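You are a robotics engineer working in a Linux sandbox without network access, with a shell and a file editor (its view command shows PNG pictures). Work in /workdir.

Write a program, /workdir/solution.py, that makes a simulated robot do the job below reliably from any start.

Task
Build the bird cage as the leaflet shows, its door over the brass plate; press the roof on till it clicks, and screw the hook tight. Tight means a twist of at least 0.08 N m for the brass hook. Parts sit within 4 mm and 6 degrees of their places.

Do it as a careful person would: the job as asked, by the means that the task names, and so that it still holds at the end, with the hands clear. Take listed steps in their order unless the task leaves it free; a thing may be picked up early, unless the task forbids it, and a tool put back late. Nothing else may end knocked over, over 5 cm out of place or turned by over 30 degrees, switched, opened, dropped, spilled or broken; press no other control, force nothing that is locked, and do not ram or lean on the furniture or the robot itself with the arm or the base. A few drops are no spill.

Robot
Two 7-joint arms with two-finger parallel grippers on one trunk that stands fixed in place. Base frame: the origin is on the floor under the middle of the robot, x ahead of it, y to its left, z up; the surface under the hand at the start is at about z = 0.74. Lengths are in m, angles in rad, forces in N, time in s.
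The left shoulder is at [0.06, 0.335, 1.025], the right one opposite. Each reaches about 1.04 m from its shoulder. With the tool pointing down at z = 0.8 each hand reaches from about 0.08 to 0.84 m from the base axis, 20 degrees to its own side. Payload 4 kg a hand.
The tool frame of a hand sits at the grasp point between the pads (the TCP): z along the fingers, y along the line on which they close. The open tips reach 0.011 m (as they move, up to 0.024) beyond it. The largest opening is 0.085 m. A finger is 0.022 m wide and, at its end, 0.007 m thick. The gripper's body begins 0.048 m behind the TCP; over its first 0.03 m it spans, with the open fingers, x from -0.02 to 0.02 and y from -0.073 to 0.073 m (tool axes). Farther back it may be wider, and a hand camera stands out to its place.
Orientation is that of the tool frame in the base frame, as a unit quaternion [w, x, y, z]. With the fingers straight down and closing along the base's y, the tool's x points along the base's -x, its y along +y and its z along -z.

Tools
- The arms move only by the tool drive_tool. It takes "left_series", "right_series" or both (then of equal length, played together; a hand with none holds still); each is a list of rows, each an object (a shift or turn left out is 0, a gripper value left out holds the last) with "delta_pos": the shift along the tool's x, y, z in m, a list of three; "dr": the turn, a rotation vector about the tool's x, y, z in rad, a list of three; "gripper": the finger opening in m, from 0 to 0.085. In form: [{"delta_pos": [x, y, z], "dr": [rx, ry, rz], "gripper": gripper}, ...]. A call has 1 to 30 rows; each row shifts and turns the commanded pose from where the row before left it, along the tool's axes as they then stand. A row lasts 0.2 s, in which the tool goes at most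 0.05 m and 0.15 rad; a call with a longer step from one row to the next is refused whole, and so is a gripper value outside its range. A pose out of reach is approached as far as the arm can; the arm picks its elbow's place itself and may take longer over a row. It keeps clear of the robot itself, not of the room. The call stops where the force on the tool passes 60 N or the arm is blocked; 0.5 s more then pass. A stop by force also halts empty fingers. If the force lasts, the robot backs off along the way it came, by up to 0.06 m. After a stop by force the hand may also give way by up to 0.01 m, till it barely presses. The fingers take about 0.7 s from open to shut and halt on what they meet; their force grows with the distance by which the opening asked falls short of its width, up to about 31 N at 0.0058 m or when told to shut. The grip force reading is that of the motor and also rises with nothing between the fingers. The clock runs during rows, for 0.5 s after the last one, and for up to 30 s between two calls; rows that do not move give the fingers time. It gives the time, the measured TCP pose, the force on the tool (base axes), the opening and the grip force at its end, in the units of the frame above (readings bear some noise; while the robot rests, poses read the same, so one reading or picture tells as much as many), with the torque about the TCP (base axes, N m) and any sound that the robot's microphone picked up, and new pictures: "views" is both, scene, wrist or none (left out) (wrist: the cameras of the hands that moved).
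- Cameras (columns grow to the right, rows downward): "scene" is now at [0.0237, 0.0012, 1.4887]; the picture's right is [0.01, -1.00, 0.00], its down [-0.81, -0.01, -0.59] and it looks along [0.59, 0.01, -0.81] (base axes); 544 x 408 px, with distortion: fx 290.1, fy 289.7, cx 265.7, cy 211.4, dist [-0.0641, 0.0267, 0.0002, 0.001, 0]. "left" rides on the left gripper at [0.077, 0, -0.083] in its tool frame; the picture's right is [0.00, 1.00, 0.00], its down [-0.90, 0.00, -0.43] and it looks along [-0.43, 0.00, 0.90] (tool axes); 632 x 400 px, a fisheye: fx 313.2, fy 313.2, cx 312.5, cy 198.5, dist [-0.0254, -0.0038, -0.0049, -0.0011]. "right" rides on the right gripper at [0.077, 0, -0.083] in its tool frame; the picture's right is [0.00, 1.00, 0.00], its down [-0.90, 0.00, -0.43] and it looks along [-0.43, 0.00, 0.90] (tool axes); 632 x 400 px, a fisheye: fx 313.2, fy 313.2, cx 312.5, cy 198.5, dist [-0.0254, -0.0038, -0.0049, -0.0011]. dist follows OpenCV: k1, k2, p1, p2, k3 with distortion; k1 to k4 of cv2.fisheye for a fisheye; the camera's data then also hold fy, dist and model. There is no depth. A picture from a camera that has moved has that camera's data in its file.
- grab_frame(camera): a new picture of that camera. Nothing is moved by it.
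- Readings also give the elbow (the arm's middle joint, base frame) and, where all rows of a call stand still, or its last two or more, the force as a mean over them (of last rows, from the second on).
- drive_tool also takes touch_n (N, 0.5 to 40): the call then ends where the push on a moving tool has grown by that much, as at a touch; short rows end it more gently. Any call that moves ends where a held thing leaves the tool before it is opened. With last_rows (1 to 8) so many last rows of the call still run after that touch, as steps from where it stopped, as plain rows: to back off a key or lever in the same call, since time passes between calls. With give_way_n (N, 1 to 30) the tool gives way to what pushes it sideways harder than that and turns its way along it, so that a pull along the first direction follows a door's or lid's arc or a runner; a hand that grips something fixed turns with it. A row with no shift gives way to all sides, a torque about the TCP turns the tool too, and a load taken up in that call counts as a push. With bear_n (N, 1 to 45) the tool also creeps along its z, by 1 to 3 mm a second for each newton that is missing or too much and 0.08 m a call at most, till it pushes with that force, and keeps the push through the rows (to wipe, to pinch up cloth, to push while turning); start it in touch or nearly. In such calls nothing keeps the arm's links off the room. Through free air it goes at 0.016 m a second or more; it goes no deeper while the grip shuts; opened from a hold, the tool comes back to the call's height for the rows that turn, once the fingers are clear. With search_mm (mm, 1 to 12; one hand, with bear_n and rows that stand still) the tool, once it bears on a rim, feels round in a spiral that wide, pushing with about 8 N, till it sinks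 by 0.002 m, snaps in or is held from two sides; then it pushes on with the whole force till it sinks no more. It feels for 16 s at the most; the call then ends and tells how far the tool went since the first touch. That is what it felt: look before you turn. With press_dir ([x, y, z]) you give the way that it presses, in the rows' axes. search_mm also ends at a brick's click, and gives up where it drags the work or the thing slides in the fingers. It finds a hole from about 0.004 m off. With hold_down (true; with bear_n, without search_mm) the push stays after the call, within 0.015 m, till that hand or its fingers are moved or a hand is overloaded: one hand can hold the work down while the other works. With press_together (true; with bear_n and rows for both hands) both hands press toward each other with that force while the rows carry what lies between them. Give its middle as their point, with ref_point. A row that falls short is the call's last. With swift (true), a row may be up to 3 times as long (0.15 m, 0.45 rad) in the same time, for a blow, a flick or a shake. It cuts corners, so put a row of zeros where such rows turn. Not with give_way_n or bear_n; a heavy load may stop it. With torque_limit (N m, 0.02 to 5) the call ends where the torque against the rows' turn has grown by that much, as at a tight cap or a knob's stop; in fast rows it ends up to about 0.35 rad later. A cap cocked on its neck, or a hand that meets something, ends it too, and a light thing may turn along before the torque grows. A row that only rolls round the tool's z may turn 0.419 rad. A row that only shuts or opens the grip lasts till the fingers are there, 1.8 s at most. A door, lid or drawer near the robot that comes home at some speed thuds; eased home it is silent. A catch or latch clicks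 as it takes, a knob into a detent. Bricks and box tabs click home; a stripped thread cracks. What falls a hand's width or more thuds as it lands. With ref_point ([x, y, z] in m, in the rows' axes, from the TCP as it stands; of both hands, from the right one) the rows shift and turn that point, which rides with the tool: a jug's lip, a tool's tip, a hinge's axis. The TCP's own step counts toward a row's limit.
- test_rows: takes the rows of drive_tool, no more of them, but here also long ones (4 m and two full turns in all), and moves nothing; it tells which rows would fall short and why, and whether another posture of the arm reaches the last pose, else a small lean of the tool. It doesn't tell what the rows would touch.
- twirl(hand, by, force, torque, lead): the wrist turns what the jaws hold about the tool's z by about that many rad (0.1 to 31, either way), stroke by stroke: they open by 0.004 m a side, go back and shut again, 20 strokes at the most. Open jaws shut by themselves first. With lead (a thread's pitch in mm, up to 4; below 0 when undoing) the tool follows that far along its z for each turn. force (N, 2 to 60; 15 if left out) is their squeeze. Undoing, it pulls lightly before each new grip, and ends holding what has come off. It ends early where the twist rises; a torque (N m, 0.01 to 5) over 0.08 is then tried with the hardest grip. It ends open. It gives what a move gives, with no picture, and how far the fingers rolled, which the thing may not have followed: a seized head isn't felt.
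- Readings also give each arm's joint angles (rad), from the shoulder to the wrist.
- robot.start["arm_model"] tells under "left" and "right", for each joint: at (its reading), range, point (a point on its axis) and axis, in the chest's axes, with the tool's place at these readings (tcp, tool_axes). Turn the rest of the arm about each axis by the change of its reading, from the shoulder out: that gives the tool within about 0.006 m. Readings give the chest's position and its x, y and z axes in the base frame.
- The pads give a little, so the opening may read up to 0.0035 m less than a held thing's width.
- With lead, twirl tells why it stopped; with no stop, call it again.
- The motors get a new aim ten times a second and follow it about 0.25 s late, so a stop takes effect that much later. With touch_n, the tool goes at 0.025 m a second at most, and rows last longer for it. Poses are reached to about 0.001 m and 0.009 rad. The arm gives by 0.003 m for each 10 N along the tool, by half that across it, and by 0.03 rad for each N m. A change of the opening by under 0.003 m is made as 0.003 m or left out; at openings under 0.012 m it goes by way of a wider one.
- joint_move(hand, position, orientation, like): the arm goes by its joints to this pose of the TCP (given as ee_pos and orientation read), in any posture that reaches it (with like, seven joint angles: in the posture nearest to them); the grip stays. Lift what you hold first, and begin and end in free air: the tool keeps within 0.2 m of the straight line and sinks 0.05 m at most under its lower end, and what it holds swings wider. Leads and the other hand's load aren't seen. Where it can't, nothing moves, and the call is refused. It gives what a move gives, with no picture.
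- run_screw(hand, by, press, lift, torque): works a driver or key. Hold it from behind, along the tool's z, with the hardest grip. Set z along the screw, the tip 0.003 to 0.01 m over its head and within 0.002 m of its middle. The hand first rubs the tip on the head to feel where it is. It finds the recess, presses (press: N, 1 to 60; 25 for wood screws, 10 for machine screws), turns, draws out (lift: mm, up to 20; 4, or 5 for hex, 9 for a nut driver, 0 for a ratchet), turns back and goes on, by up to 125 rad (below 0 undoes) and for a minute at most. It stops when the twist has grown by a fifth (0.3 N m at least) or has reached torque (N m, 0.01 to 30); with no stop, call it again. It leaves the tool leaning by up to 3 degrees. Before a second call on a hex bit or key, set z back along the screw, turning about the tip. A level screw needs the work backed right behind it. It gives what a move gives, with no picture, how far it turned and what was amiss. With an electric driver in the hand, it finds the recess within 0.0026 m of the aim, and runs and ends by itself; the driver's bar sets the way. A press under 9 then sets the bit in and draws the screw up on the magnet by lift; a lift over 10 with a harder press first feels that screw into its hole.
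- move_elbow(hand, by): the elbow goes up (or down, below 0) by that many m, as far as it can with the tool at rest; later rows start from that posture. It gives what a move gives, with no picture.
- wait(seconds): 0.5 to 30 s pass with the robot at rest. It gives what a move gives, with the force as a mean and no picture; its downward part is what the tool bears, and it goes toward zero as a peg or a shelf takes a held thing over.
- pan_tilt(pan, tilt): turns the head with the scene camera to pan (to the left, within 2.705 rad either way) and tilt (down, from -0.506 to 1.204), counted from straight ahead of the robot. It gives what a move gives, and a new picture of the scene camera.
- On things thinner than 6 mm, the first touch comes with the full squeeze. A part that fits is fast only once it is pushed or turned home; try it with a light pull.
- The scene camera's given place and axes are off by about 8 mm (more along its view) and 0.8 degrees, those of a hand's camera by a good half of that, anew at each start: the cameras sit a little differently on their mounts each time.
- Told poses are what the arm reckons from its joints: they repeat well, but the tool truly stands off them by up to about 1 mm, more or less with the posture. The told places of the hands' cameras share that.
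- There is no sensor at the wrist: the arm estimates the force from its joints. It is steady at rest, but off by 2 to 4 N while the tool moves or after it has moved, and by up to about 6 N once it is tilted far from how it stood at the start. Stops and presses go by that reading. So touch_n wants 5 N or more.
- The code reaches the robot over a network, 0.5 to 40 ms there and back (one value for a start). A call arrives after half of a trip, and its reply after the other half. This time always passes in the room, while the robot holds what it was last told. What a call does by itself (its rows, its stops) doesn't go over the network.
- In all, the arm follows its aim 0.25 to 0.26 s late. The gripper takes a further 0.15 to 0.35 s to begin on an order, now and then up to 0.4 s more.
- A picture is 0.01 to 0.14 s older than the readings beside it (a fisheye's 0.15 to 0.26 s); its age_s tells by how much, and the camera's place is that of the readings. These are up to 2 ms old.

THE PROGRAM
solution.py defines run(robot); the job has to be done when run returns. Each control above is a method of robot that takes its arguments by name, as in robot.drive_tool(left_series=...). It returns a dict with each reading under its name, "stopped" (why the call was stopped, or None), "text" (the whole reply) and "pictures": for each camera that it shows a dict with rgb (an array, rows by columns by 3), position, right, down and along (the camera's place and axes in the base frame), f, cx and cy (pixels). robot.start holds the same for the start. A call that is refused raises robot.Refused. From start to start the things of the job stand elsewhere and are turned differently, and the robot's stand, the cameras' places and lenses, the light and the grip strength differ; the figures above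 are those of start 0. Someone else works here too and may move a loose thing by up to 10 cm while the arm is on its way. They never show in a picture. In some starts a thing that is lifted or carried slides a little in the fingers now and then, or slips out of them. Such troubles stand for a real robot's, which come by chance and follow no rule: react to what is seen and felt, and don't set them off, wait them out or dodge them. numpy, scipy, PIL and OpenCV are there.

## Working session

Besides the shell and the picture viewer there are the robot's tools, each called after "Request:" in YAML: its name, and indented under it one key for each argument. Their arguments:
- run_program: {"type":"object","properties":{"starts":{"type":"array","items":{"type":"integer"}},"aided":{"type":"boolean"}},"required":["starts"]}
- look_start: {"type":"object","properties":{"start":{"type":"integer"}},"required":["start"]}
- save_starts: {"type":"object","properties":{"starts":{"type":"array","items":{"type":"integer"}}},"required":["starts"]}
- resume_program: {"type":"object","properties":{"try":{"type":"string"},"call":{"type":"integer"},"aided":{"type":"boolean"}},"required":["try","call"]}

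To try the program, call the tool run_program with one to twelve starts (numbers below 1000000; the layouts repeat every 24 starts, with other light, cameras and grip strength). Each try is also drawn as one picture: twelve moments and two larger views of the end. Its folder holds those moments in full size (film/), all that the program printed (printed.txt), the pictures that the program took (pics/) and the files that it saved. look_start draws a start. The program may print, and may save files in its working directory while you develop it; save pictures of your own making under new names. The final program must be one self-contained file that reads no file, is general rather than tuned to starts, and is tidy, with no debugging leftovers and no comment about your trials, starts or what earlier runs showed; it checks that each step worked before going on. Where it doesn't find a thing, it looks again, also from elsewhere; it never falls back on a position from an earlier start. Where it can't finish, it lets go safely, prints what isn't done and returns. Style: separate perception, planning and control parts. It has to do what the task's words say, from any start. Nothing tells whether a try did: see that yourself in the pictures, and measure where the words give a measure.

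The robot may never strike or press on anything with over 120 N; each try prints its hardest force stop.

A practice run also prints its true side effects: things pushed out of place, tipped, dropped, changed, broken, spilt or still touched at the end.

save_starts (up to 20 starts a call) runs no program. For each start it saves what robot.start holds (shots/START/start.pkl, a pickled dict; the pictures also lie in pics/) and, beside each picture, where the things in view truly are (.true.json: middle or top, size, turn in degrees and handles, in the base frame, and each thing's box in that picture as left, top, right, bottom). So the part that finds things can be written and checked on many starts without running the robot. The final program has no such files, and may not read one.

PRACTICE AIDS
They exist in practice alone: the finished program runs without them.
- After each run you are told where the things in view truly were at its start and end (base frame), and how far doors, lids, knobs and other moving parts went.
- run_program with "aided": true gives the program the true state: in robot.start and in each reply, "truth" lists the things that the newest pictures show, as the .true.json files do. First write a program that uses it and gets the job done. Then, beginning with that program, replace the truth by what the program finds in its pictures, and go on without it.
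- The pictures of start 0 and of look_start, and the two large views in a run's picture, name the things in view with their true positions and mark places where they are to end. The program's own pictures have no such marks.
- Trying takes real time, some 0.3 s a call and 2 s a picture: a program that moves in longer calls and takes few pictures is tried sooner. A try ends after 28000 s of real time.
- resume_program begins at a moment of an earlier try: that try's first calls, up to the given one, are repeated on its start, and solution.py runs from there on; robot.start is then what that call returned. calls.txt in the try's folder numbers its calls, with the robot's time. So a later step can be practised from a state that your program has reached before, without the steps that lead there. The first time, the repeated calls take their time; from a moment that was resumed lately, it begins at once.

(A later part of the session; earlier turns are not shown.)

Request:
run_program:
  starts: [48,49,50,51,52,53,54,55,56,57,58,59]
  aided: true

```text
start 48: the program ran to its end; ended at 1390 s after 645 calls; force stops 0; side effects: none; picture: runs/037_start48/film.png
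truly, at the start (base frame, m): side grille middle [0.72, 0.22, 0.832], turned -92.0 degrees; side grille middle [0.775, 0.218, 0.832], turned -92.0 degrees; back grille middle [0.844, 0.216, 0.832], turned -92.0 degrees; front grille middle [0.659, 0.222, 0.832], turned -92.0 degrees; sliding door middle [0.466, -0.299, 0.794], turned -90.0 degrees; floor pan middle [0.557, 0.195, 0.751], turned -89.0 degrees; wooden perch middle [0.511, 0.378, 0.772], turned -86.0 degrees; seed cup middle [0.48, -0.171, 0.755], turned -105.0 degrees; seed cup middle [0.55, -0.269, 0.755], turned -101.0 degrees; cage roof middle [0.728, -0.295, 0.771], turned -78.0 degrees; brass hook middle [0.476, -0.369, 0.79], turned 0.0 degrees; door holder middle [0.475, -0.324, 0.761], turned -90.0 degrees; cage frame middle [0.615, -0.02, 0.834], turned -90.0 degrees; perch holder middle [0.511, 0.378, 0.757], turned -86.0 degrees; grille holder middle [0.748, 0.219, 0.765], turned -92.0 degrees
truly, at the end (base frame, m): side grille middle [0.613, -0.107, 0.844], turned -1.0 degrees; side grille middle [0.615, 0.069, 0.844], turned 180.0 degrees; back grille middle [0.689, -0.02, 0.844], turned 89.0 degrees; front grille middle [0.514, -0.018, 0.844], turned -91.0 degrees; sliding door middle [0.504, -0.018, 0.822], turned -91.0 degrees; floor pan middle [0.614, -0.019, 0.769], turned -91.0 degrees; wooden perch middle [0.614, -0.019, 0.846], turned -91.0 degrees; seed cup middle [0.684, -0.063, 0.857], turned -90.0 degrees; seed cup middle [0.684, 0.023, 0.857], turned 179.0 degrees; cage roof middle [0.614, -0.019, 0.952], turned -91.0 degrees; brass hook middle [0.614, -0.019, 1.004], turned 1.0 degrees; door holder middle [0.475, -0.323, 0.761], turned -90.0 degrees; perch holder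 middle [0.511, 0.378, 0.757], turned -86.0 degrees
The floor pan is in place.
The first side grille is in place.
The second side grille is in place.
The back grille is in place.
The first seed cup is in place.
The second seed cup is in place.
The perch is in place.
The front grille is in place.
The sliding door is in place.
The roof is in place.
The hook is in place.
The cage is built, the roof has clicked and the hook is tight.

start 49: the program ran to its end; ended at 1674 s after 764 calls; force stops 0; side effects: none; picture: runs/037_start49/film.png
truly, at the start (base frame, m): side grille middle [0.735, 0.238, 0.832], turned -88.0 degrees; side grille middle [0.79, 0.24, 0.832], turned -88.0 degrees; back grille middle [0.858, 0.242, 0.832], turned -88.0 degrees; front grille middle [0.673, 0.235, 0.832], turned -88.0 degrees; sliding door middle [0.547, -0.389, 0.794], turned -108.0 degrees; floor pan middle [0.532, 0.204, 0.751], turned -90.0 degrees; wooden perch middle [0.574, 0.389, 0.772], turned -115.0 degrees; seed cup middle [0.467, -0.152, 0.755], turned -68.0 degrees; seed cup middle [0.573, -0.213, 0.755], turned -71.0 degrees; cage roof middle [0.72, -0.28, 0.771], turned -90.0 degrees; brass hook middle [0.534, -0.458, 0.79], turned -18.0 degrees; door holder middle [0.548, -0.415, 0.761], turned -108.0 degrees; cage frame middle [0.615, -0.02, 0.834], turned -90.0 degrees; perch holder middle [0.574, 0.389, 0.757], turned -115.0 degrees
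truly, at the end (base frame, m): side grille middle [0.616, -0.108, 0.844], turned 0.0 degrees; side grille middle [0.616, 0.068, 0.844], turned -180.0 degrees; back grille middle [0.69, -0.019, 0.844], turned 90.0 degrees; front grille middle [0.515, -0.019, 0.844], turned -90.0 degrees; sliding door middle [0.505, -0.019, 0.822], turned -90.0 degrees; floor pan middle [0.616, -0.02, 0.769], turned -90.0 degrees; wooden perch middle [0.616, -0.02, 0.846], turned -90.0 degrees; seed cup middle [0.685, -0.063, 0.857], turned -49.0 degrees; seed cup middle [0.686, 0.024, 0.857], turned -149.0 degrees; cage roof middle [0.615, -0.02, 0.952], turned -90.0 degrees; brass hook middle [0.615, -0.02, 1.004], turned 2.0 degrees; door holder middle [0.548, -0.415, 0.761], turned -108.0 degrees
Trouble: the floor pan slipped out of the fingers.
The floor pan is in place.
The first side grille is in place.
The second side grille is in place.
The back grille is in place.
The first seed cup is in place.
The second seed cup is in place.
The perch is in place.
The front grille is in place.
The sliding door is in place.
The roof is in place.
The hook is in place.
The cage is built, the roof has clicked and the hook is tight.

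start 50: the program ran to its end; ended at 1425 s after 642 calls; force stops 0; side effects: none; picture: runs/037_start50/film.png
truly, at the start (base frame, m): side grille middle [0.713, 0.21, 0.832], turned -91.0 degrees; side grille middle [0.768, 0.209, 0.832], turned -91.0 degrees; back grille middle [0.837, 0.207, 0.832], turned -91.0 degrees; front grille middle [0.652, 0.211, 0.832], turned -91.0 degrees; sliding door middle [0.503, -0.381, 0.794], turned -85.0 degrees; floor pan middle [0.533, 0.192, 0.751], turned -93.0 degrees; wooden perch middle [0.539, 0.378, 0.772], turned -66.0 degrees; seed cup middle [0.542, -0.197, 0.755], turned -92.0 degrees; seed cup middle [0.461, -0.15, 0.755], turned -70.0 degrees; cage roof middle [0.701, -0.264, 0.771], turned -90.0 degrees; brass hook middle [0.518, -0.45, 0.79], turned 5.0 degrees; perch holder middle [0.539, 0.378, 0.757], turned -66.0 degrees; door holder middle [0.514, -0.405, 0.761], turned -85.0 degrees; grille holder middle [0.741, 0.209, 0.765], turned -91.0 degrees; cage frame middle [0.615, -0.02, 0.834], turned -90.0 degrees
truly, at the end (base frame, m): side grille middle [0.616, -0.108, 0.844], turned 0.0 degrees; side grille middle [0.616, 0.068, 0.844], turned -180.0 degrees; back grille middle [0.69, -0.02, 0.844], turned 90.0 degrees; front grille middle [0.515, -0.02, 0.844], turned -90.0 degrees; sliding door middle [0.505, -0.02, 0.822], turned -90.0 degrees; floor pan middle [0.615, -0.02, 0.769], turned -90.0 degrees; wooden perch middle [0.616, -0.02, 0.846], turned -90.0 degrees; seed cup middle [0.686, -0.063, 0.857], turned 158.0 degrees; seed cup middle [0.685, 0.023, 0.857], turned -161.0 degrees; cage roof middle [0.615, -0.02, 0.952], turned -90.0 degrees; brass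 hook middle [0.615, -0.02, 1.004], turned 0.0 degrees; door holder middle [0.514, -0.404, 0.761], turned -84.0 degrees; perch holder middle [0.539, 0.378, 0.757], turned -66.0 degrees
The floor pan is in place.
The first side grille is in place.
The second side grille is in place.
The back grille is in place.
The first seed cup is in place.
The second seed cup is in place.
The perch is in place.
The front grille is in place.
The sliding door is in place.
The roof is in place.
The hook is in place.
The cage is built, the roof has clicked and the hook is tight.

start 51: the program ran to its end; ended at 2124 s after 1000 calls; force stops 0; side effects: cage hook on the floor; picture: runs/037_start51/film.png
truly, at the start (base frame, m): side grille middle [0.752, 0.228, 0.832], turned -83.0 degrees; side grille middle [0.806, 0.235, 0.832], turned -83.0 degrees; back grille middle [0.874, 0.243, 0.832], turned -83.0 degrees; front grille middle [0.69, 0.221, 0.832], turned -83.0 degrees; sliding door middle [0.49, -0.328, 0.794], turned -97.0 degrees; floor pan middle [0.545, 0.191, 0.751], turned -80.0 degrees; wooden perch middle [0.506, 0.38, 0.772], turned -74.0 degrees; seed cup middle [0.538, -0.191, 0.755], turned -88.0 degrees; seed cup middle [0.466, -0.14, 0.755], turned -93.0 degrees; cage roof middle [0.722, -0.27, 0.771], turned -97.0 degrees; brass hook middle [0.491, -0.399, 0.79], turned -7.0 degrees; perch holder middle [0.506, 0.38, 0.757], turned -74.0 degrees; cage frame middle [0.615, -0.02, 0.834], turned -90.0 degrees; door holder middle [0.496, -0.354, 0.761], turned -97.0 degrees; grille holder middle [0.779, 0.232, 0.765], turned -83.0 degrees
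truly, at the end (base frame, m): side grille middle [0.616, -0.108, 0.844], turned 0.0 degrees; side grille middle [0.616, 0.068, 0.844], turned -180.0 degrees; back grille middle [0.69, -0.02, 0.844], turned 90.0 degrees; front grille middle [0.515, -0.02, 0.844], turned -90.0 degrees; sliding door middle [0.505, -0.02, 0.822], turned -90.0 degrees; floor pan middle [0.614, -0.02, 0.769], turned -90.0 degrees; wooden perch middle [0.615, -0.019, 0.846], turned -90.0 degrees; seed cup middle [0.685, -0.063, 0.857], turned 162.0 degrees; seed cup middle [0.685, 0.023, 0.857], turned -33.0 degrees; cage roof middle [0.615, -0.02, 0.952], turned -90.0 degrees; brass hook middle [0.252, -0.332, 0.009], turned 57.0 degrees; door holder middle [0.496, -0.354, 0.761], turned -96.0 degrees; perch holder middle [0.506, 0.38, 0.757], turned -74.0 degrees
The floor pan is in place.
Trouble: the first side grille slipped out of the fingers.
The first side grille is in place.
The second side grille is in place.
The back grille is in place.
The first seed cup is in place.
The second seed cup is in place.
The perch is in place.
The front grille is in place.
The sliding door is in place.
The roof is in place.
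Trouble: the hook slipped out of the fingers.
Trouble: the hook is not found.
Not done: hook.

start 52: the program ran to its end; ended at 1747 s after 783 calls; force stops 0; side effects: none; picture: runs/037_start52/film.png
truly, at the start (base frame, m): side grille middle [0.767, 0.283, 0.832], turned -108.0 degrees; side grille middle [0.819, 0.266, 0.832], turned -108.0 degrees; back grille middle [0.884, 0.246, 0.832], turned -108.0 degrees; front grille middle [0.708, 0.302, 0.832], turned -108.0 degrees; sliding door middle [0.465, -0.344, 0.794], turned -94.0 degrees; floor pan middle [0.532, 0.179, 0.751], turned -90.0 degrees; wooden perch middle [0.514, 0.388, 0.772], turned -101.0 degrees; seed cup middle [0.468, -0.116, 0.755], turned -91.0 degrees; seed cup middle [0.481, -0.211, 0.755], turned -68.0 degrees; cage roof middle [0.703, -0.267, 0.771], turned -82.0 degrees; brass hook middle [0.47, -0.414, 0.79], turned -4.0 degrees; door holder middle [0.473, -0.369, 0.761], turned -94.0 degrees; cage frame middle [0.615, -0.02, 0.834], turned -90.0 degrees; perch holder middle [0.514, 0.388, 0.757], turned -101.0 degrees
truly, at the end (base frame, m): side grille middle [0.616, -0.108, 0.844], turned 0.0 degrees; side grille middle [0.616, 0.068, 0.844], turned -180.0 degrees; back grille middle [0.69, -0.019, 0.844], turned 90.0 degrees; front grille middle [0.515, -0.02, 0.844], turned -90.0 degrees; sliding door middle [0.505, -0.02, 0.822], turned -91.0 degrees; floor pan middle [0.616, -0.019, 0.769], turned -90.0 degrees; wooden perch middle [0.616, -0.019, 0.846], turned -90.0 degrees; seed cup middle [0.685, 0.023, 0.857], turned -28.0 degrees; seed cup middle [0.685, -0.063, 0.857], turned -38.0 degrees; cage roof middle [0.615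, -0.02, 0.952], turned -90.0 degrees; brass hook middle [0.615, -0.02, 1.004], turned 1.0 degrees; door holder middle [0.473, -0.368, 0.761], turned -94.0 degrees; perch holder middle [0.512, 0.389, 0.757], turned -103.0 degrees
The floor pan is in place.
Trouble: the first side grille has shifted too far in the fingers.
The first side grille is in place.
The second side grille is in place.
The back grille is in place.
The first seed cup is in place.
The second seed cup is in place.
The perch is in place.
Trouble: the front grille slipped out of the fingers.
The front grille is in place.
The sliding door is in place.
The roof is in place.
The hook is in place.
The cage is built, the roof has clicked and the hook is tight.

start 53: the program ran to its end; ended at 1452 s after 662 calls; force stops 0; side effects: none; picture: runs/037_start53/film.png
truly, at the start (base frame, m): side grille middle [0.751, 0.284, 0.832], turned -79.0 degrees; side grille middle [0.805, 0.294, 0.832], turned -79.0 degrees; back grille middle [0.872, 0.307, 0.832], turned -79.0 degrees; front grille middle [0.69, 0.272, 0.832], turned -79.0 degrees; sliding door middle [0.513, -0.331, 0.794], turned -93.0 degrees; floor pan middle [0.517, 0.188, 0.751], turned -84.0 degrees; wooden perch middle [0.5, 0.38, 0.772], turned -115.0 degrees; seed cup middle [0.53, -0.178, 0.755], turned -87.0 degrees; seed cup middle [0.497, -0.255, 0.755], turned -94.0 degrees; cage roof middle [0.706, -0.275, 0.771], turned -96.0 degrees; brass hook middle [0.519, -0.401, 0.79], turned -3.0 degrees; door holder middle [0.521, -0.356, 0.761], turned -93.0 degrees; cage frame middle [0.615, -0.02, 0.834], turned -90.0 degrees; perch holder middle [0.5, 0.38, 0.757], turned -115.0 degrees
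truly, at the end (base frame, m): side grille middle [0.616, -0.108, 0.844], turned 0.0 degrees; side grille middle [0.615, 0.068, 0.844], turned -180.0 degrees; back grille middle [0.689, -0.02, 0.844], turned 90.0 degrees; front grille middle [0.515, -0.02, 0.844], turned -90.0 degrees; sliding door middle [0.505, -0.021, 0.822], turned -90.0 degrees; floor pan middle [0.615, -0.02, 0.769], turned -90.0 degrees; wooden perch middle [0.616, -0.02, 0.846], turned -90.0 degrees; seed cup middle [0.684, -0.063, 0.857], turned 132.0 degrees; seed cup middle [0.684, 0.023, 0.857], turned -4.0 degrees; cage roof middle [0.615, -0.02, 0.952], turned -90.0 degrees; brass hook middle [0.615, -0.02, 1.004], turned 2.0 degrees; perch holder middle [0.5, 0.38, 0.757], turned -115.0 degrees; door holder middle [0.521, -0.356, 0.761], turned -93.0 degrees
The floor pan is in place.
The first side grille is in place.
The second side grille is in place.
The back grille is in place.
The first seed cup is in place.
The second seed cup is in place.
The perch is in place.
The front grille is in place.
The sliding door is in place.
The roof is in place.
The hook is in place.
The cage is built, the roof has clicked and the hook is tight.

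start 54: the program ran to its end; ended at 1419 s after 646 calls; force stops 0; side effects: none; picture: runs/037_start54/film.png
truly, at the start (base frame, m): side grille middle [0.733, 0.233, 0.832], turned -101.0 degrees; side grille middle [0.787, 0.222, 0.832], turned -101.0 degrees; back grille middle [0.854, 0.209, 0.832], turned -101.0 degrees; front grille middle [0.673, 0.245, 0.832], turned -101.0 degrees; sliding door middle [0.535, -0.385, 0.794], turned -92.0 degrees; floor pan middle [0.55, 0.19, 0.751], turned -90.0 degrees; wooden perch middle [0.539, 0.373, 0.772], turned -108.0 degrees; seed cup middle [0.46, -0.158, 0.755], turned -93.0 degrees; seed cup middle [0.552, -0.244, 0.755], turned -124.0 degrees; cage roof middle [0.72, -0.292, 0.771], turned -89.0 degrees; brass hook middle [0.541, -0.456, 0.79], turned -2.0 degrees; door holder middle [0.543, -0.411, 0.761], turned -92.0 degrees; perch holder middle [0.539, 0.373, 0.757], turned -108.0 degrees; cage frame middle [0.615, -0.02, 0.834], turned -90.0 degrees
truly, at the end (base frame, m): side grille middle [0.615, -0.107, 0.844], turned 0.0 degrees; side grille middle [0.615, 0.069, 0.844], turned -180.0 degrees; back grille middle [0.689, -0.018, 0.844], turned 90.0 degrees; front grille middle [0.515, -0.018, 0.844], turned -90.0 degrees; sliding door middle [0.505, -0.018, 0.822], turned -90.0 degrees; floor pan middle [0.614, -0.02, 0.769], turned -90.0 degrees; wooden perch middle [0.616, -0.019, 0.846], turned -90.0 degrees; seed cup middle [0.685, 0.024, 0.857], turned 167.0 degrees; seed cup middle [0.684, -0.06, 0.857], turned -101.0 degrees; cage roof middle [0.615, -0.019, 0.952], turned -90.0 degrees; brass hook middle [0.615, -0.019, 1.004], turned 2.0 degrees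; perch holder middle [0.539, 0.373, 0.757], turned -108.0 degrees; door holder middle [0.543, -0.41, 0.761], turned -92.0 degrees
The floor pan is in place.
The first side grille is in place.
The second side grille is in place.
The back grille is in place.
The first seed cup is in place.
The second seed cup is in place.
The perch is in place.
The front grille is in place.
The sliding door is in place.
The roof is in place.
The hook is in place.
The cage is built, the roof has clicked and the hook is tight.

start 55: the program ran to its end; ended at 1852 s after 837 calls; force stops 0; side effects: none; picture: runs/037_start55/film.png
truly, at the start (base frame, m): side grille middle [0.723, 0.251, 0.832], turned -98.0 degrees; side grille middle [0.777, 0.243, 0.832], turned -98.0 degrees; back grille middle [0.845, 0.234, 0.832], turned -98.0 degrees; front grille middle [0.662, 0.259, 0.832], turned -98.0 degrees; sliding door middle [0.462, -0.252, 0.794], turned -96.0 degrees; floor pan middle [0.536, 0.187, 0.751], turned -92.0 degrees; wooden perch middle [0.539, 0.392, 0.772], turned -89.0 degrees; seed cup middle [0.571, -0.176, 0.755], turned -92.0 degrees; seed cup middle [0.577, -0.281, 0.755], turned -85.0 degrees; cage roof middle [0.73, -0.27, 0.771], turned -86.0 degrees; brass hook middle [0.464, -0.322, 0.79], turned -6.0 degrees; perch holder middle [0.539, 0.392, 0.757], turned -89.0 degrees; door holder middle [0.468, -0.278, 0.761], turned -96.0 degrees; grille holder middle [0.751, 0.247, 0.765], turned -98.0 degrees; cage frame middle [0.615, -0.02, 0.834], turned -90.0 degrees
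truly, at the end (base frame, m): side grille middle [0.615, -0.108, 0.844], turned 0.0 degrees; side grille middle [0.615, 0.068, 0.844], turned 180.0 degrees; back grille middle [0.69, -0.02, 0.844], turned 90.0 degrees; front grille middle [0.515, -0.02, 0.844], turned -90.0 degrees; sliding door middle [0.505, -0.021, 0.822], turned -90.0 degrees; floor pan middle [0.616, -0.021, 0.769], turned -90.0 degrees; wooden perch middle [0.615, -0.021, 0.846], turned -90.0 degrees; seed cup middle [0.685, -0.063, 0.857], turned 143.0 degrees; seed cup middle [0.685, 0.022, 0.857], turned -155.0 degrees; cage roof middle [0.615, -0.02, 0.952], turned -90.0 degrees; brass hook middle [0.615, -0.02, 1.004], turned 0.0 degrees; door holder middle [0.468, -0.278, 0.761], turned -96.0 degrees; perch holder middle [0.539, 0.392, 0.757], turned -89.0 degrees
Trouble: the floor pan slipped out of the fingers.
The floor pan is in place.
The first side grille is in place.
The second side grille is in place.
The back grille is in place.
The first seed cup is in place.
The second seed cup is in place.
Trouble: the perch is not seen in its place.
The perch is in place.
The front grille is in place.
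The sliding door is in place.
The roof is in place.
The hook is in place.
The cage is built, the roof has clicked and the hook is tight.

start 56: the program ran to its end; ended at 1434 s after 652 calls; force stops 0; side effects: none; picture: runs/037_start56/film.png
truly, at the start (base frame, m): side grille middle [0.725, 0.255, 0.832], turned -98.0 degrees; side grille middle [0.779, 0.247, 0.832], turned -98.0 degrees; back grille middle [0.847, 0.237, 0.832], turned -98.0 degrees; front grille middle [0.664, 0.263, 0.832], turned -98.0 degrees; sliding door middle [0.519, -0.37, 0.794], turned -90.0 degrees; floor pan middle [0.529, 0.183, 0.751], turned -85.0 degrees; wooden perch middle [0.551, 0.375, 0.772], turned -63.0 degrees; seed cup middle [0.553, -0.17, 0.755], turned -87.0 degrees; seed cup middle [0.477, -0.247, 0.755], turned -125.0 degrees; cage roof middle [0.71, -0.262, 0.771], turned -94.0 degrees; brass hook middle [0.529, -0.44, 0.79], turned 0.0 degrees; door holder middle [0.529, -0.395, 0.761], turned -90.0 degrees; perch holder middle [0.551, 0.375, 0.757], turned -63.0 degrees; cage frame middle [0.615, -0.02, 0.834], turned -90.0 degrees
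truly, at the end (base frame, m): side grille middle [0.615, -0.109, 0.844], turned 0.0 degrees; side grille middle [0.615, 0.068, 0.844], turned -180.0 degrees; back grille middle [0.69, -0.02, 0.844], turned 90.0 degrees; front grille middle [0.515, -0.021, 0.844], turned -90.0 degrees; sliding door middle [0.505, -0.021, 0.822], turned -90.0 degrees; floor pan middle [0.616, -0.021, 0.769], turned -90.0 degrees; wooden perch middle [0.615, -0.02, 0.846], turned -90.0 degrees; seed cup middle [0.685, 0.023, 0.857], turned -176.0 degrees; seed cup middle [0.685, -0.063, 0.857], turned -71.0 degrees; cage roof middle [0.615, -0.021, 0.952], turned -90.0 degrees; brass hook middle [0.615, -0.021, 1.004], turned 3.0 degrees; door holder middle [0.528, -0.394, 0.761], turned -90.0 degrees; perch holder middle [0.551, 0.375, 0.757], turned -63.0 degrees
The floor pan is in place.
The first side grille is in place.
The second side grille is in place.
The back grille is in place.
The first seed cup is in place.
The second seed cup is in place.
The perch is in place.
The front grille is in place.
The sliding door is in place.
The roof is in place.
The hook is in place.
The cage is built, the roof has clicked and the hook is tight.

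start 57: the program ran to its end; ended at 1517 s after 665 calls; force stops 0; side effects: none; picture: runs/037_start57/film.png
truly, at the start (base frame, m): side grille middle [0.746, 0.266, 0.832], turned -63.0 degrees; side grille middle [0.796, 0.29, 0.832], turned -63.0 degrees; back grille middle [0.857, 0.321, 0.832], turned -63.0 degrees; front grille middle [0.691, 0.238, 0.832], turned -63.0 degrees; sliding door middle [0.466, -0.34, 0.794], turned -83.0 degrees; floor pan middle [0.526, 0.187, 0.751], turned -80.0 degrees; wooden perch middle [0.531, 0.378, 0.772], turned -70.0 degrees; seed cup middle [0.486, -0.167, 0.755], turned -68.0 degrees; seed cup middle [0.459, -0.24, 0.755], turned -93.0 degrees; cage roof middle [0.705, -0.288, 0.771], turned -88.0 degrees; brass hook middle [0.484, -0.408, 0.79], turned 7.0 degrees; door holder middle [0.478, -0.364, 0.761], turned -83.0 degrees; cage frame middle [0.615, -0.02, 0.834], turned -90.0 degrees
truly, at the end (base frame, m): side grille middle [0.616, -0.107, 0.844], turned 0.0 degrees; side grille middle [0.615, 0.069, 0.844], turned -180.0 degrees; back grille middle [0.69, -0.019, 0.844], turned 90.0 degrees; front grille middle [0.515, -0.019, 0.844], turned -90.0 degrees; sliding door middle [0.505, -0.02, 0.822], turned -90.0 degrees; floor pan middle [0.616, -0.021, 0.769], turned -90.0 degrees; wooden perch middle [0.616, -0.019, 0.846], turned -90.0 degrees; seed cup middle [0.685, -0.063, 0.857], turned -7.0 degrees; seed cup middle [0.685, 0.023, 0.857], turned 5.0 degrees; cage roof middle [0.615, -0.02, 0.952], turned -90.0 degrees; brass hook middle [0.615, -0.02, 1.004], turned 2.0 degrees; door holder middle [0.478, -0.364, 0.761], turned -82.0 degrees; perch holder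 middle [0.531, 0.378, 0.757], turned -70.0 degrees
The floor pan is in place.
The first side grille is in place.
The second side grille is in place.
The back grille is in place.
The first seed cup is in place.
Trouble: the second seed cup is not where it was.
The second seed cup is in place.
The perch is in place.
The front grille is in place.
The sliding door is in place.
The roof is in place.
The hook is in place.
The cage is built, the roof has clicked and the hook is tight.

start 58: the program ran to its end; ended at 1401 s after 644 calls; force stops 0; side effects: none; picture: runs/037_start58/film.png
truly, at the start (base frame, m): side grille middle [0.724, 0.259, 0.832], turned -83.0 degrees; side grille middle [0.778, 0.265, 0.832], turned -83.0 degrees; back grille middle [0.846, 0.273, 0.832], turned -83.0 degrees; front grille middle [0.662, 0.252, 0.832], turned -83.0 degrees; sliding door middle [0.509, -0.363, 0.794], turned -126.0 degrees; floor pan middle [0.532, 0.18, 0.751], turned -87.0 degrees; wooden perch middle [0.503, 0.368, 0.772], turned -66.0 degrees; seed cup middle [0.512, -0.167, 0.755], turned -108.0 degrees; seed cup middle [0.517, -0.278, 0.755], turned -63.0 degrees; cage roof middle [0.693, -0.291, 0.771], turned -92.0 degrees; brass hook middle [0.476, -0.425, 0.79], turned -36.0 degrees; door holder middle [0.502, -0.388, 0.761], turned -126.0 degrees; cage frame middle [0.615, -0.02, 0.834], turned -90.0 degrees
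truly, at the end (base frame, m): side grille middle [0.615, -0.107, 0.844], turned 0.0 degrees; side grille middle [0.616, 0.068, 0.844], turned 180.0 degrees; back grille middle [0.69, -0.021, 0.844], turned 90.0 degrees; front grille middle [0.515, -0.02, 0.844], turned -90.0 degrees; sliding door middle [0.505, -0.02, 0.822], turned -90.0 degrees; floor pan middle [0.615, -0.02, 0.769], turned -90.0 degrees; wooden perch middle [0.616, -0.02, 0.846], turned -90.0 degrees; seed cup middle [0.685, -0.064, 0.857], turned 110.0 degrees; seed cup middle [0.685, 0.022, 0.857], turned 34.0 degrees; cage roof middle [0.615, -0.02, 0.952], turned -90.0 degrees; brass hook middle [0.615, -0.02, 1.004], turned 0.0 degrees; door holder middle [0.503, -0.388, 0.761], turned -125.0 degrees; perch holder middle [0.503, 0.368, 0.757], turned -66.0 degrees
The floor pan is in place.
The first side grille is in place.
The second side grille is in place.
The back grille is in place.
The first seed cup is in place.
The second seed cup is in place.
The perch is in place.
The front grille is in place.
The sliding door is in place.
The roof is in place.
The hook is in place.
The cage is built, the roof has clicked and the hook is tight.

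start 59: the program ran to its end; ended at 2030 s after 928 calls; force stops 0; side effects: cage hook on the floor; picture: runs/037_start59/film.png
truly, at the start (base frame, m): side grille middle [0.732, 0.247, 0.832], turned -99.0 degrees; side grille middle [0.787, 0.239, 0.832], turned -99.0 degrees; back grille middle [0.854, 0.229, 0.832], turned -99.0 degrees; front grille middle [0.671, 0.257, 0.832], turned -99.0 degrees; sliding door middle [0.515, -0.345, 0.794], turned -99.0 degrees; floor pan middle [0.551, 0.183, 0.751], turned -84.0 degrees; wooden perch middle [0.485, 0.384, 0.772], turned -107.0 degrees; seed cup middle [0.463, -0.163, 0.755], turned -66.0 degrees; seed cup middle [0.564, -0.167, 0.755], turned -91.0 degrees; cage roof middle [0.716, -0.314, 0.771], turned -88.0 degrees; brass hook middle [0.513, -0.416, 0.79], turned -9.0 degrees; door holder middle [0.52, -0.371, 0.761], turned -99.0 degrees; perch holder middle [0.485, 0.384, 0.757], turned -107.0 degrees; cage frame middle [0.615, -0.02, 0.834], turned -90.0 degrees; grille holder middle [0.76, 0.243, 0.765], turned -99.0 degrees
truly, at the end (base frame, m): side grille middle [0.616, -0.108, 0.844], turned 0.0 degrees; side grille middle [0.615, 0.068, 0.844], turned 180.0 degrees; back grille middle [0.69, -0.021, 0.844], turned 90.0 degrees; front grille middle [0.515, -0.019, 0.844], turned -90.0 degrees; sliding door middle [0.505, -0.019, 0.822], turned -90.0 degrees; floor pan middle [0.614, -0.019, 0.769], turned -90.0 degrees; wooden perch middle [0.615, -0.019, 0.846], turned -90.0 degrees; seed cup middle [0.685, -0.064, 0.857], turned -35.0 degrees; seed cup middle [0.685, 0.022, 0.857], turned -177.0 degrees; cage roof middle [0.615, -0.02, 0.952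], turned -90.0 degrees; brass hook middle [0.554, -0.616, 0.009], turned -93.0 degrees; perch holder middle [0.485, 0.384, 0.757], turned -107.0 degrees; door holder middle [0.519, -0.371, 0.761], turned -99.0 degrees
The floor pan is in place.
The first side grille is in place.
The second side grille is in place.
The back grille is in place.
The first seed cup is in place.
The second seed cup is in place.
The perch is in place.
The front grille is in place.
The sliding door is in place.
Trouble: the roof slipped out of the fingers.
The roof is in place.
Trouble: the hook slipped out of the fingers.
Trouble: the hook is not found.
Not done: hook.
```

```bash
cd /workdir; cp -r src dev/src_run37; for s in 51 59; do echo ---- $s; awk '/== run hook/{f=1} f' runs/037_start$s/log.txt | head -48 | cut -c1-210; done
```

```text
---- 51
== run hook right cost 7.6 
  #705 l drive 5  [0.4837, 0.1118, 1.1205] F [2.4, -1.0, -0.4] [0.05, 0.3, -0.31] w 0.0851 q [ 0.3   0.06 -0.03  1.69 -0.27  0.94 -2.58] ey 0.33 t 1355.1
  #706 l joint 0  [0.3305, 0.3799, 1.1399] F [-1.1, 0.4, -0.4] [-0.06, -0.11, -0.1] w 0.0851 q [-0.09 -0.1   0.08  1.65  0.01  1.59  0.17] ey 0.33 t 1363.7
  #707 r drive 1  [0.6028, -0.02, 1.0294] F [-0.1, -0.4, -1.1] [0.24, 0.01, -0.22] w 0.0361 q [ 0.56  0.68 -0.01  0.95  0.1   1.36 -0.57] ey -0.19 t 1364.4
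  #708 r drive 2  [0.6029, -0.0202, 1.0712] F [0.4, 0.9, -1.5] [-0.07, 0.11, -0.24] w 0.0361 q [ 0.56  0.68 -0.01  0.82  0.1   1.49 -0.56] ey -0.19 t 1365.3
  #709 r joint 0  [0.4929, -0.4002, 1.03] F [1.3, 0.9, 0.9] [0.11, 0.19, -0.1] w 0.0361 q [-0.16  0.33  0.01  1.51 -0.01  1.3   0.07] ey -0.36 t 1367.8
  #710 r drive 1  [0.4929, -0.4001, 1.03] F [1.3, 0.8, 0.9] [0.12, 0.19, -0.1] w 0.0399 q [-0.16  0.33  0.01  1.51 -0.01  1.3   0.07] ey -0.36 t 1369.0
  #712 p172 right run hook
     FIT door holder:0.89 | door holder [-1.  -1.6  0.   0.   0.   0.8] n 180
     FIT hook:0.78 | hook [-0.7  0.2  0.   0.7  0.  -0.3] n 33
     FIT door holder:0.91 | door holder [0.3 0.  0.  0.  0.  0.1] n 155
  #713 r drive 5  [0.4917, -0.3986, 0.8341] F [0.9, -0.4, 0.5] [0.14, 0.19, -0.15] w 0.0399 q [-0.15  0.57  0.01  1.84 -0.    0.73  0.07] ey -0.37 t 1371.7
  #715 p173 right run hook
     FIT door holder:0.80 | door holder [-0.  -0.8  0.   0.   0.  -0.1] n 252
     FIT hook:0.83 | hook [-0.   0.   0.  -0.6  0.  -1.9] n 55
     FIT door holder:0.76 | door holder [ 0.1 -0.   0.   0.   0.   0. ] n 207
  #716 r drive 1  [0.4904, -0.3988, 0.8248] F [-0.3, -0.5, 0.9] [0.17, 0.05, -0.03] w 0.0399 q [-0.15  0.59  0.02  1.85 -0.01  0.7   0.04] ey -0.37 t 1373.7
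  #717 r drive 8 {'touch_n': 9} [0.4906, -0.3982, 0.7844] F [-0.1, 0.0, 1.1] [-0.01, -0.02, -0.04] w 0.0399 q [-0.15  0.67  0.01  1.88 -0.01  0.59  0.04] ey -0.37 t 1375.8
  #718 r drive 1  [0.4906, -0.3982, 0.7846] F [-0.1, 0.1, 1.5] [-0.02, -0.03, -0.05] w 0.0258 q [-0.15  0.67  0.01  1.88 -0.01  0.59  0.04] ey -0.37 t 1376.9
== lift hook 
  #719 r drive 14  [0.4899, -0.3982, 0.8271] F [0.9, -0.7, -2.4] [0.12, 0.07, -0.41] w 0.0049 q [-0.15  0.58  0.02  1.86 -0.01  0.7   0.04] ey -0.37 t 1378.4
      >> stopped in row 6 (right hand): the held thing left the tool; the commanded pose is now the measured one
TROUBLE the hook slipped out of the fingers #719
== put_back hook 
== find_again
  #720 r drive 6  [0.4893, -0.3982, 1.0304] F [0.9, -0.7, -1.0] [0.13, 0.24, -0.1] w 0.0049 q [-0.14  0.32  0.02  1.52 -0.01  1.3   0.04] ey -0.35 t 1380.1
  #721 r drive 2  [0.4895, -0.3985, 1.0721] F [0.3, -0.2, -1.3] [0.19, 0.01, -0.15] w 0.0049 q [-0.14  0.3   0.02  1.42 -0.01  1.42  0.04] ey -0.35 t 1381.0
  #722 r joint 0  [0.3296, -0.38, 1.1398] F [1.0, -0.8, -0.8] [0.31, 0.1, -0.11] w 0.0049 q [-0.17 -0.09  0.02  1.65 -0.    1.59  0.19] ey -0.33 t 1382.7
  #723 l drive 1  [0.3304, 0.3798, 1.1399] F [-0.2, 1.6, 0.1] [-0.29, 0.01, -0.04] w 0.0851 q [-0.09 -0.1   0.08  1.65  0.01  1.59  0.17] ey 0.33 t 1383.4
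  #724 l joint 0  [0.4609, 0.28, 1.0478] F [-1.7, -2.1, -0.6] [0.17, -0.1, 0.06] w 0.0851 q [ 0.15 -0.09 -0.05  2.08  0.17  0.63 -0.31] ey 0.34 t 1386.8
  #726 p174 left again
  #727 l joint 0  [0.5983, 0.2499, 1.0775] F [-0.7, -1.1, -0.6] [0.03, -0.18, -0.09] w 0.0851 q [ 0.17  0.16 -0.06  1.78  0.27  0.57 -0.41] ey 0.32 t 1389.5
  #729 p175 left again
  #730 l joint 0  [0.3299, 0.3797, 1.1399] F [0.1, 0.2, 0.7] [-0.11, 0.04, -0.14] w 0.0851 q [-0.16 -0.1   0.02  1.65  0.    1.59  0.18] ey 0.33 t 1394.1
  #731 r drive 1  [0.3304, -0.3799, 1.1394] F [1.1, 0.0, -0.6] [0.23, 0.09, -0.09] w 0.0851 q [-0.17 -0.09  0.02  1.65 -0.    1.59  0.19] ey -0.33 t 1395.8
      >> heard: thud
  #732 r joint 0  [0.4609, -0.2795, 1.0477] F [-0.2, -1.1, -0.4] [0.14, -0.22, -0.11] w 0.0851 q [ 0.21 -0.09  0.01  2.08  0.17  0.64 -0.31] ey -0.34 t 1399.3
  #734 p176 right again
  #735 r joint 0  [0.5972, -0.2499, 1.0774] F [0.3, 0.0, -0.8] [0.01, -0.04, -0.18] w 0.0851 q [ 0.23  0.16  0.01  1.79  0.25  0.56 -0.39] ey -0.32 t 1402.5
  #737 p177 right again
  #738 r joint 0  [0.3305, -0.3801, 1.1398] F [0.2, 0.5, 0.0] [0.03, -0.03, -0.12] w 0.0851 q [-0.15 -0.1   0.03  1.65  0.01  1.59  0.18] ey -0.33 t 1407.9
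     FIND cage frame 11 (0.6152 -0.0205 0.7400 y0.13 t0.00) 59.6s
     FIND grille rack 1 (0.7780 0.2388 0.7400 y-87.83 t0.00) 1.9s
     FIND perch holder 1 (0.5065 0.3795 0.7400 y-74.10 t0.00) 1.5s
     FIND door holder 1 (0.4955 -0.3566 0.7400 y-96.33 t0.00) 1.7s
== look_about [ 0.49 -0.4   0.78]
  #739 r joint 0  [0.4312, -0.3989, 1.0583] F [-0.4, 0.8, 0.2] [0.0, -0.02, -0.14] w 0.0851 q [-0.24 -0.16  0.06  2.1  -0.23  0.7   0.44] ey -0.32 t 1441.2
  #740 r drive 3  [0.4366, -0.3987, 0.9976] F [-0.1, -0.5, 2.0] [0.08, 0.15, -0.07] w 0.0851 q [-0.21 -0.07  0.09  2.25 -0.33  0.47  0.56] ey -0.33 t 1442.3
---- 59
== run hook right cost 8.7 
  #642 l drive 5  [0.483, 0.1139, 1.1195] F [0.7, 0.6, -0.2] [-0.03, -0.15, -0.03] w 0.0853 q [ 0.31  0.05 -0.02  1.7  -0.27  0.93 -2.57] ey 0.33 t 1257.1
  #643 l joint 0  [0.3296, 0.3799, 1.1396] F [0.9, 0.0, 0.0] [-0.03, -0.05, 0.05] w 0.0853 q [-0.17 -0.1   0.02  1.65  0.    1.58  0.18] ey 0.33 t 1265.7
  #644 r drive 1  [0.6035, -0.02, 1.0302] F [1.9, -0.6, -0.8] [0.07, 0.38, 0.04] w 0.036 q [ 0.56  0.69  0.01  0.93  0.08  1.38 -0.57] ey -0.19 t 1266.4
  #645 r drive 2  [0.6034, -0.02, 1.0716] F [1.4, 1.3, 0.0] [-0.24, 0.25, -0.03] w 0.036 q [ 0.56  0.69  0.02  0.8   0.08  1.51 -0.56] ey -0.19 t 1267.4
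  #646 r joint 0  [0.5123, -0.4156, 1.0304] F [1.1, 0.2, 0.3] [0.04, 0.35, 0.25] w 0.036 q [-0.16  0.37  0.04  1.44 -0.01  1.32  0.04] ey -0.36 t 1270.0
  #647 r drive 1  [0.5126, -0.4152, 1.03] F [0.5, 0.1, 0.5] [-0.02, 0.22, 0.18] w 0.04 q [-0.16  0.38  0.04  1.44 -0.01  1.32  0.04] ey -0.36 t 1270.9
  #649 p156 right run hook
     FIT door holder:0.94 | door holder [-0.4 -0.   0.   0.   0.  -0. ] n 178
     FIT hook:0.80 | hook [-0.1  0.1  0.  -0.3  0.  -0.6] n 29
     FIT door holder:0.92 | door holder [ 0.1 -0.1  0.   0.   0.   0. ] n 153
  #650 r drive 5  [0.5126, -0.4146, 0.835] F [1.0, 0.2, 0.4] [-0.02, 0.21, 0.24] w 0.04 q [-0.18  0.61  0.    1.76 -0.    0.77  0.01] ey -0.38 t 1273.7
  #652 p157 right run hook
     FIT door holder:0.73 | door holder [ 0.2  0.2  0.   0.   0.  -0.2] n 246
     FIT hook:0.85 | hook [-0.1  0.1  0.   0.4  0.  -0.6] n 55
     FIT door holder:0.69 | door holder [-0.1 -0.   0.   0.   0.   0.1] n 206
  #653 r drive 1  [0.512, -0.4143, 0.8246] F [1.4, -0.1, 0.9] [0.03, 0.33, 0.31] w 0.04 q [-0.18  0.63  0.01  1.77 -0.01  0.74  0.  ] ey -0.38 t 1275.7
  #654 r drive 8 {'touch_n': 9} [0.5121, -0.4148, 0.7844] F [1.2, 1.4, 1.5] [-0.03, 0.18, 0.37] w 0.04 q [-0.18  0.7   0.01  1.8  -0.01  0.64  0.  ] ey -0.39 t 1277.8
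  #655 r drive 1  [0.5121, -0.4149, 0.7845] F [1.1, 1.1, 1.6] [0.0, 0.17, 0.35] w 0.026 q [-0.18  0.7   0.01  1.8  -0.01  0.64  0.  ] ey -0.39 t 1279.1
== lift hook 
  #656 r drive 14  [0.5119, -0.4149, 0.8267] F [-0.5, 0.2, -1.5] [-0.02, 0.11, 0.12] w 0.0048 q [-0.18  0.62  0.01  1.77 -0.01  0.75  0.  ] ey -0.38 t 1280.6
      >> stopped in row 6 (right hand): the held thing left the tool; the commanded pose is now the measured one
TROUBLE the hook slipped out of the fingers #656
== put_back hook 
== find_again
  #657 r drive 6  [0.5116, -0.4149, 1.0308] F [0.3, 0.4, -0.9] [-0.07, 0.1, 0.16] w 0.0048 q [-0.18  0.38  0.01  1.44 -0.01  1.33  0.  ] ey -0.36 t 1282.5
  #658 r drive 2  [0.5123, -0.4149, 1.0724] F [0.0, -0.3, -0.8] [-0.01, -0.04, 0.07] w 0.0048 q [-0.18  0.36  0.02  1.33 -0.01  1.45  0.  ] ey -0.36 t 1283.4
  #659 r joint 0  [0.3293, -0.3801, 1.1399] F [1.7, 0.9, -0.8] [-0.02, 0.26, 0.29] w 0.0048 q [-0.2  -0.09 -0.    1.65 -0.    1.59  0.19] ey -0.33 t 1285.2
  #660 l drive 1  [0.3297, 0.3799, 1.1397] F [0.2, -0.3, 0.2] [-0.04, -0.22, -0.02] w 0.0853 q [-0.16 -0.1   0.02  1.65  0.    1.58  0.18] ey 0.33 t 1286.0
  #661 l joint 0  [0.461, 0.2795, 1.0479] F [0.9, 1.0, 0.5] [-0.08, -0.01, 0.15] w 0.0853 q [ 0.19 -0.09 -0.01  2.08  0.17  0.63 -0.31] ey 0.34 t 1289.4
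  #663 p158 left again
  #664 l joint 0  [0.5982, 0.2497, 1.0769] F [-0.3, 0.7, -0.4] [-0.22, -0.22, 0.1] w 0.0853 q [ 0.22  0.16 -0.01  1.79  0.27  0.57 -0.41] ey 0.32 t 1291.9
  #666 p159 left again
  #667 l joint 0  [0.3299, 0.38, 1.1401] F [0.5, -0.6, -1.3] [0.27, -0.11, 0.0] w 0.0853 q [-0.14 -0.1   0.04  1.65  0.01  1.59  0.17] ey 0.33 t 1296.6
  #668 r drive 1  [0.3299, -0.3802, 1.1396] F [0.8, 0.6, -0.1] [-0.02, 0.2, 0.13] w 0.0848 q [-0.2  -0.09 -0.    1.65 -0.    1.59  0.19] ey -0.33 t 1298.4
      >> heard: thud, thud
  #669 r joint 0  [0.4608, -0.2799, 1.0477] F [1.7, -0.6, 2.2] [0.06, 0.48, 0.36] w 0.0848 q [ 0.18 -0.09 -0.02  2.08  0.17  0.64 -0.31] ey -0.34 t 1301.8
  #671 p160 right again
  #672 r joint 0  [0.5984, -0.2501, 1.0777] F [2.4, 0.7, 2.4] [-0.21, 0.62, 0.03] w 0.0848 q [ 0.2   0.16 -0.02  1.78  0.27  0.57 -0.41] ey -0.32 t 1304.5
  #674 p161 right again
  #675 r joint 0  [0.3301, -0.3799, 1.1402] F [0.9, -1.1, -0.1] [0.24, 0.16, 0.09] w 0.0848 q [-0.17 -0.09  0.02  1.65  0.    1.59  0.18] ey -0.33 t 1309.2
     FIND cage frame 11 (0.6154 -0.0202 0.7400 y0.05 t0.00) 56.3s
     FIND grille rack 1 (0.7583 0.2436 0.7400 y-103.53 t0.00) 1.9s
     FIND perch holder 1 (0.4844 0.3842 0.7400 y73.16 t0.00) 1.5s
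     FIND door holder 1 (0.5192 -0.3715 0.7400 y-99.33 t0.00) 1.6s
== look_about [ 0.51 -0.41  0.78]
  #676 r joint 0  [0.4535, -0.4151, 1.0577] F [2.3, 2.3, 1.6] [-0.28, 0.48, -0.01] w 0.0848 q [-0.3  -0.09  0.05  2.05 -0.27  0.7   0.52] ey -0.32 t 1342.5
  #677 r drive 3  [0.4581, -0.4147, 0.9978] F [1.2, 1.1, 2.6] [-0.11, 0.45, 0.16] w 0.0848 q [-0.28 -0.    0.06  2.19 -0.38  0.49  0.65] ey -0.33 t 1343.6
```

```bash
cd /workdir; python3 dev/stats.py 37 | cut -c1-250
```

```text
037_start49 TROUBLE the floor pan slipped out of the fingers #54
037_start51 TROUBLE the first side grille slipped out of the fingers #102
037_start51 TROUBLE the hook slipped out of the fingers #719
037_start51 TROUBLE the robot refused joint_move: it found no way there; nothing moved #867
037_start51 TROUBLE the hook is not found #1000
037_start52 TROUBLE the first side grille has shifted too far in the fingers #138
037_start52 TROUBLE the front grille slipped out of the fingers #499
037_start55 TROUBLE the floor pan slipped out of the fingers #52
037_start55 TROUBLE the perch is not seen in its place #512
037_start57 TROUBLE the second seed cup is not where it was #345
037_start59 TROUBLE the roof slipped out of the fingers #547
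037_start59 TROUBLE the hook slipped out of the fingers #656
037_start59 TROUBLE the hook is not found #928
floor pan           00000000000000   mean [ 0.3  0.1 -0.7  0.4  0.3  0. ] sd [0.5 0.7 0.4 0.6 0.3 0.2] max 2.2
first side grille   00000000000000   mean [ 0.6 -0.7 -0.4 -0.3 -0.  -0. ] sd [0.3 0.4 0.1 0.1 0.1 0.1] max 1.6
second side grille  000100000000     mean [-0.3  0.4  0.2  0.2  0.   0. ] sd [0.4 0.3 0.3 0.1 0.1 0.2] max 1.3
back grille         010000000000     mean [ 0.1 -0.3  0.6 -0.1 -0.1  0. ] sd [0.6 0.3 0.3 0.1 0.1 0.1] max 1.4
first seed cup      000000000000     mean [-0.1  0.1 -1.3  0.5  0.3  0. ] sd [0.3 0.2 0.3 0.2 0.2 0.1] max 1.8
second seed cup     0000000000000    mean [-0.3 -0.1 -0.6  0.2  0.2  0. ] sd [0.6 0.6 0.4 0.2 0.3 0.5] max 1.9
perch               0100000000000    mean [ 0.  -0.3 -0.3 -0.  -0.   0.1] sd [0.9 0.5 0.2 0.2 0.1 0.1] max 1.7
front grille        0000001000000    mean [ 0.1 -0.5 -0.5 -0.1 -0.1  0. ] sd [0.5 0.4 0.1 0.1 0.1 0.1] max 1.4
sliding door        000000000000     mean [ 0.1  0.   0.   0.2 -0.  -0.2] sd [0.5 0.3 0.4 0.2 0.4 0.6] max 1.3
roof                0000000000000    mean [ 0.7 -0.5  1.1 -0.  -0.   0. ] sd [0.5 0.3 0.3 0.1 0.  0.1] max 2.9
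hook                000000000000     mean [-0.4 -0.1  1.4 -0.4 -0.3 -0. ] sd [0.9 0.4 0.4 0.4 0.2 0. ] max 2.5
floor pan           lowered [ 0.1  0.2  0.4  0.  -0.  -0. ] sd [0.3 0.2 1.2 0.1 0.1 0.1] z -0.66 3.82 | stuck at []
first side grille   lowered [ 0.2 -0.6  0.7 -0.1 -0.1  0. ] sd [0.3 0.4 0.2 0.2 0.1 0.1] z 0.34 0.96 | stuck at []
second side grille  lowered [-0.5  0.2  0.7  0.1  0.1 -0. ] sd [0.4 0.5 0.9 0.2 0.1 0.2] z 0.13 3.78 | stuck at [148.9]
back grille         lowered [-0.4 -0.1  1.  -0.   0.1 -0.1] sd [0.5 0.5 0.4 0.1 0.1 0.1] z 0.05 1.84 | stuck at [148.8]
first seed cup      lowered [-0.4 -0.2 -1.3 -0.   0.2  0. ] sd [0.4 0.3 0.5 0.1 0.1 0.1] z -2.04 -0.41 | stuck at []
second seed cup     lowered [-0.2 -0.4  0.2 -0.   0.3 -0.1] sd [0.5 0.6 0.6 0.1 0.1 0.5] z -0.85 1.45 | stuck at []
perch               lowered [-0.1 -0.2 -0.3 -0.  -0.   0. ] sd [0.3 0.4 0.9 0.2 0.1 0.2] z -3.47 0.57 | stuck at [7.1]
front grille        lowered [ 0.1 -0.   0.6  0.1 -0.1  0. ] sd [0.5 0.6 0.3 0.1 0.1 0.1] z 0.09 1.06 | stuck at [146.3]
sliding door        lowered [-0.2  0.3  0.4  0.1  0.1 -0.1] sd [0.3 0.3 0.2 0.1 0.1 0.2] z -0.15 0.53 | stuck at []
roof                lowered [ 0.2 -0.5  2.1  0.   0.1 -0.1] sd [0.3 0.2 0.4 0.1 0.2 0.1] z 1.25 2.97 | stuck at []
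hook                lowered [-0.4  0.2  1.7  0.3 -0.6 -0.2] sd [0.4 0.9 0.4 0.4 0.4 0.5] z 0.74 1.97 | stuck at []
```

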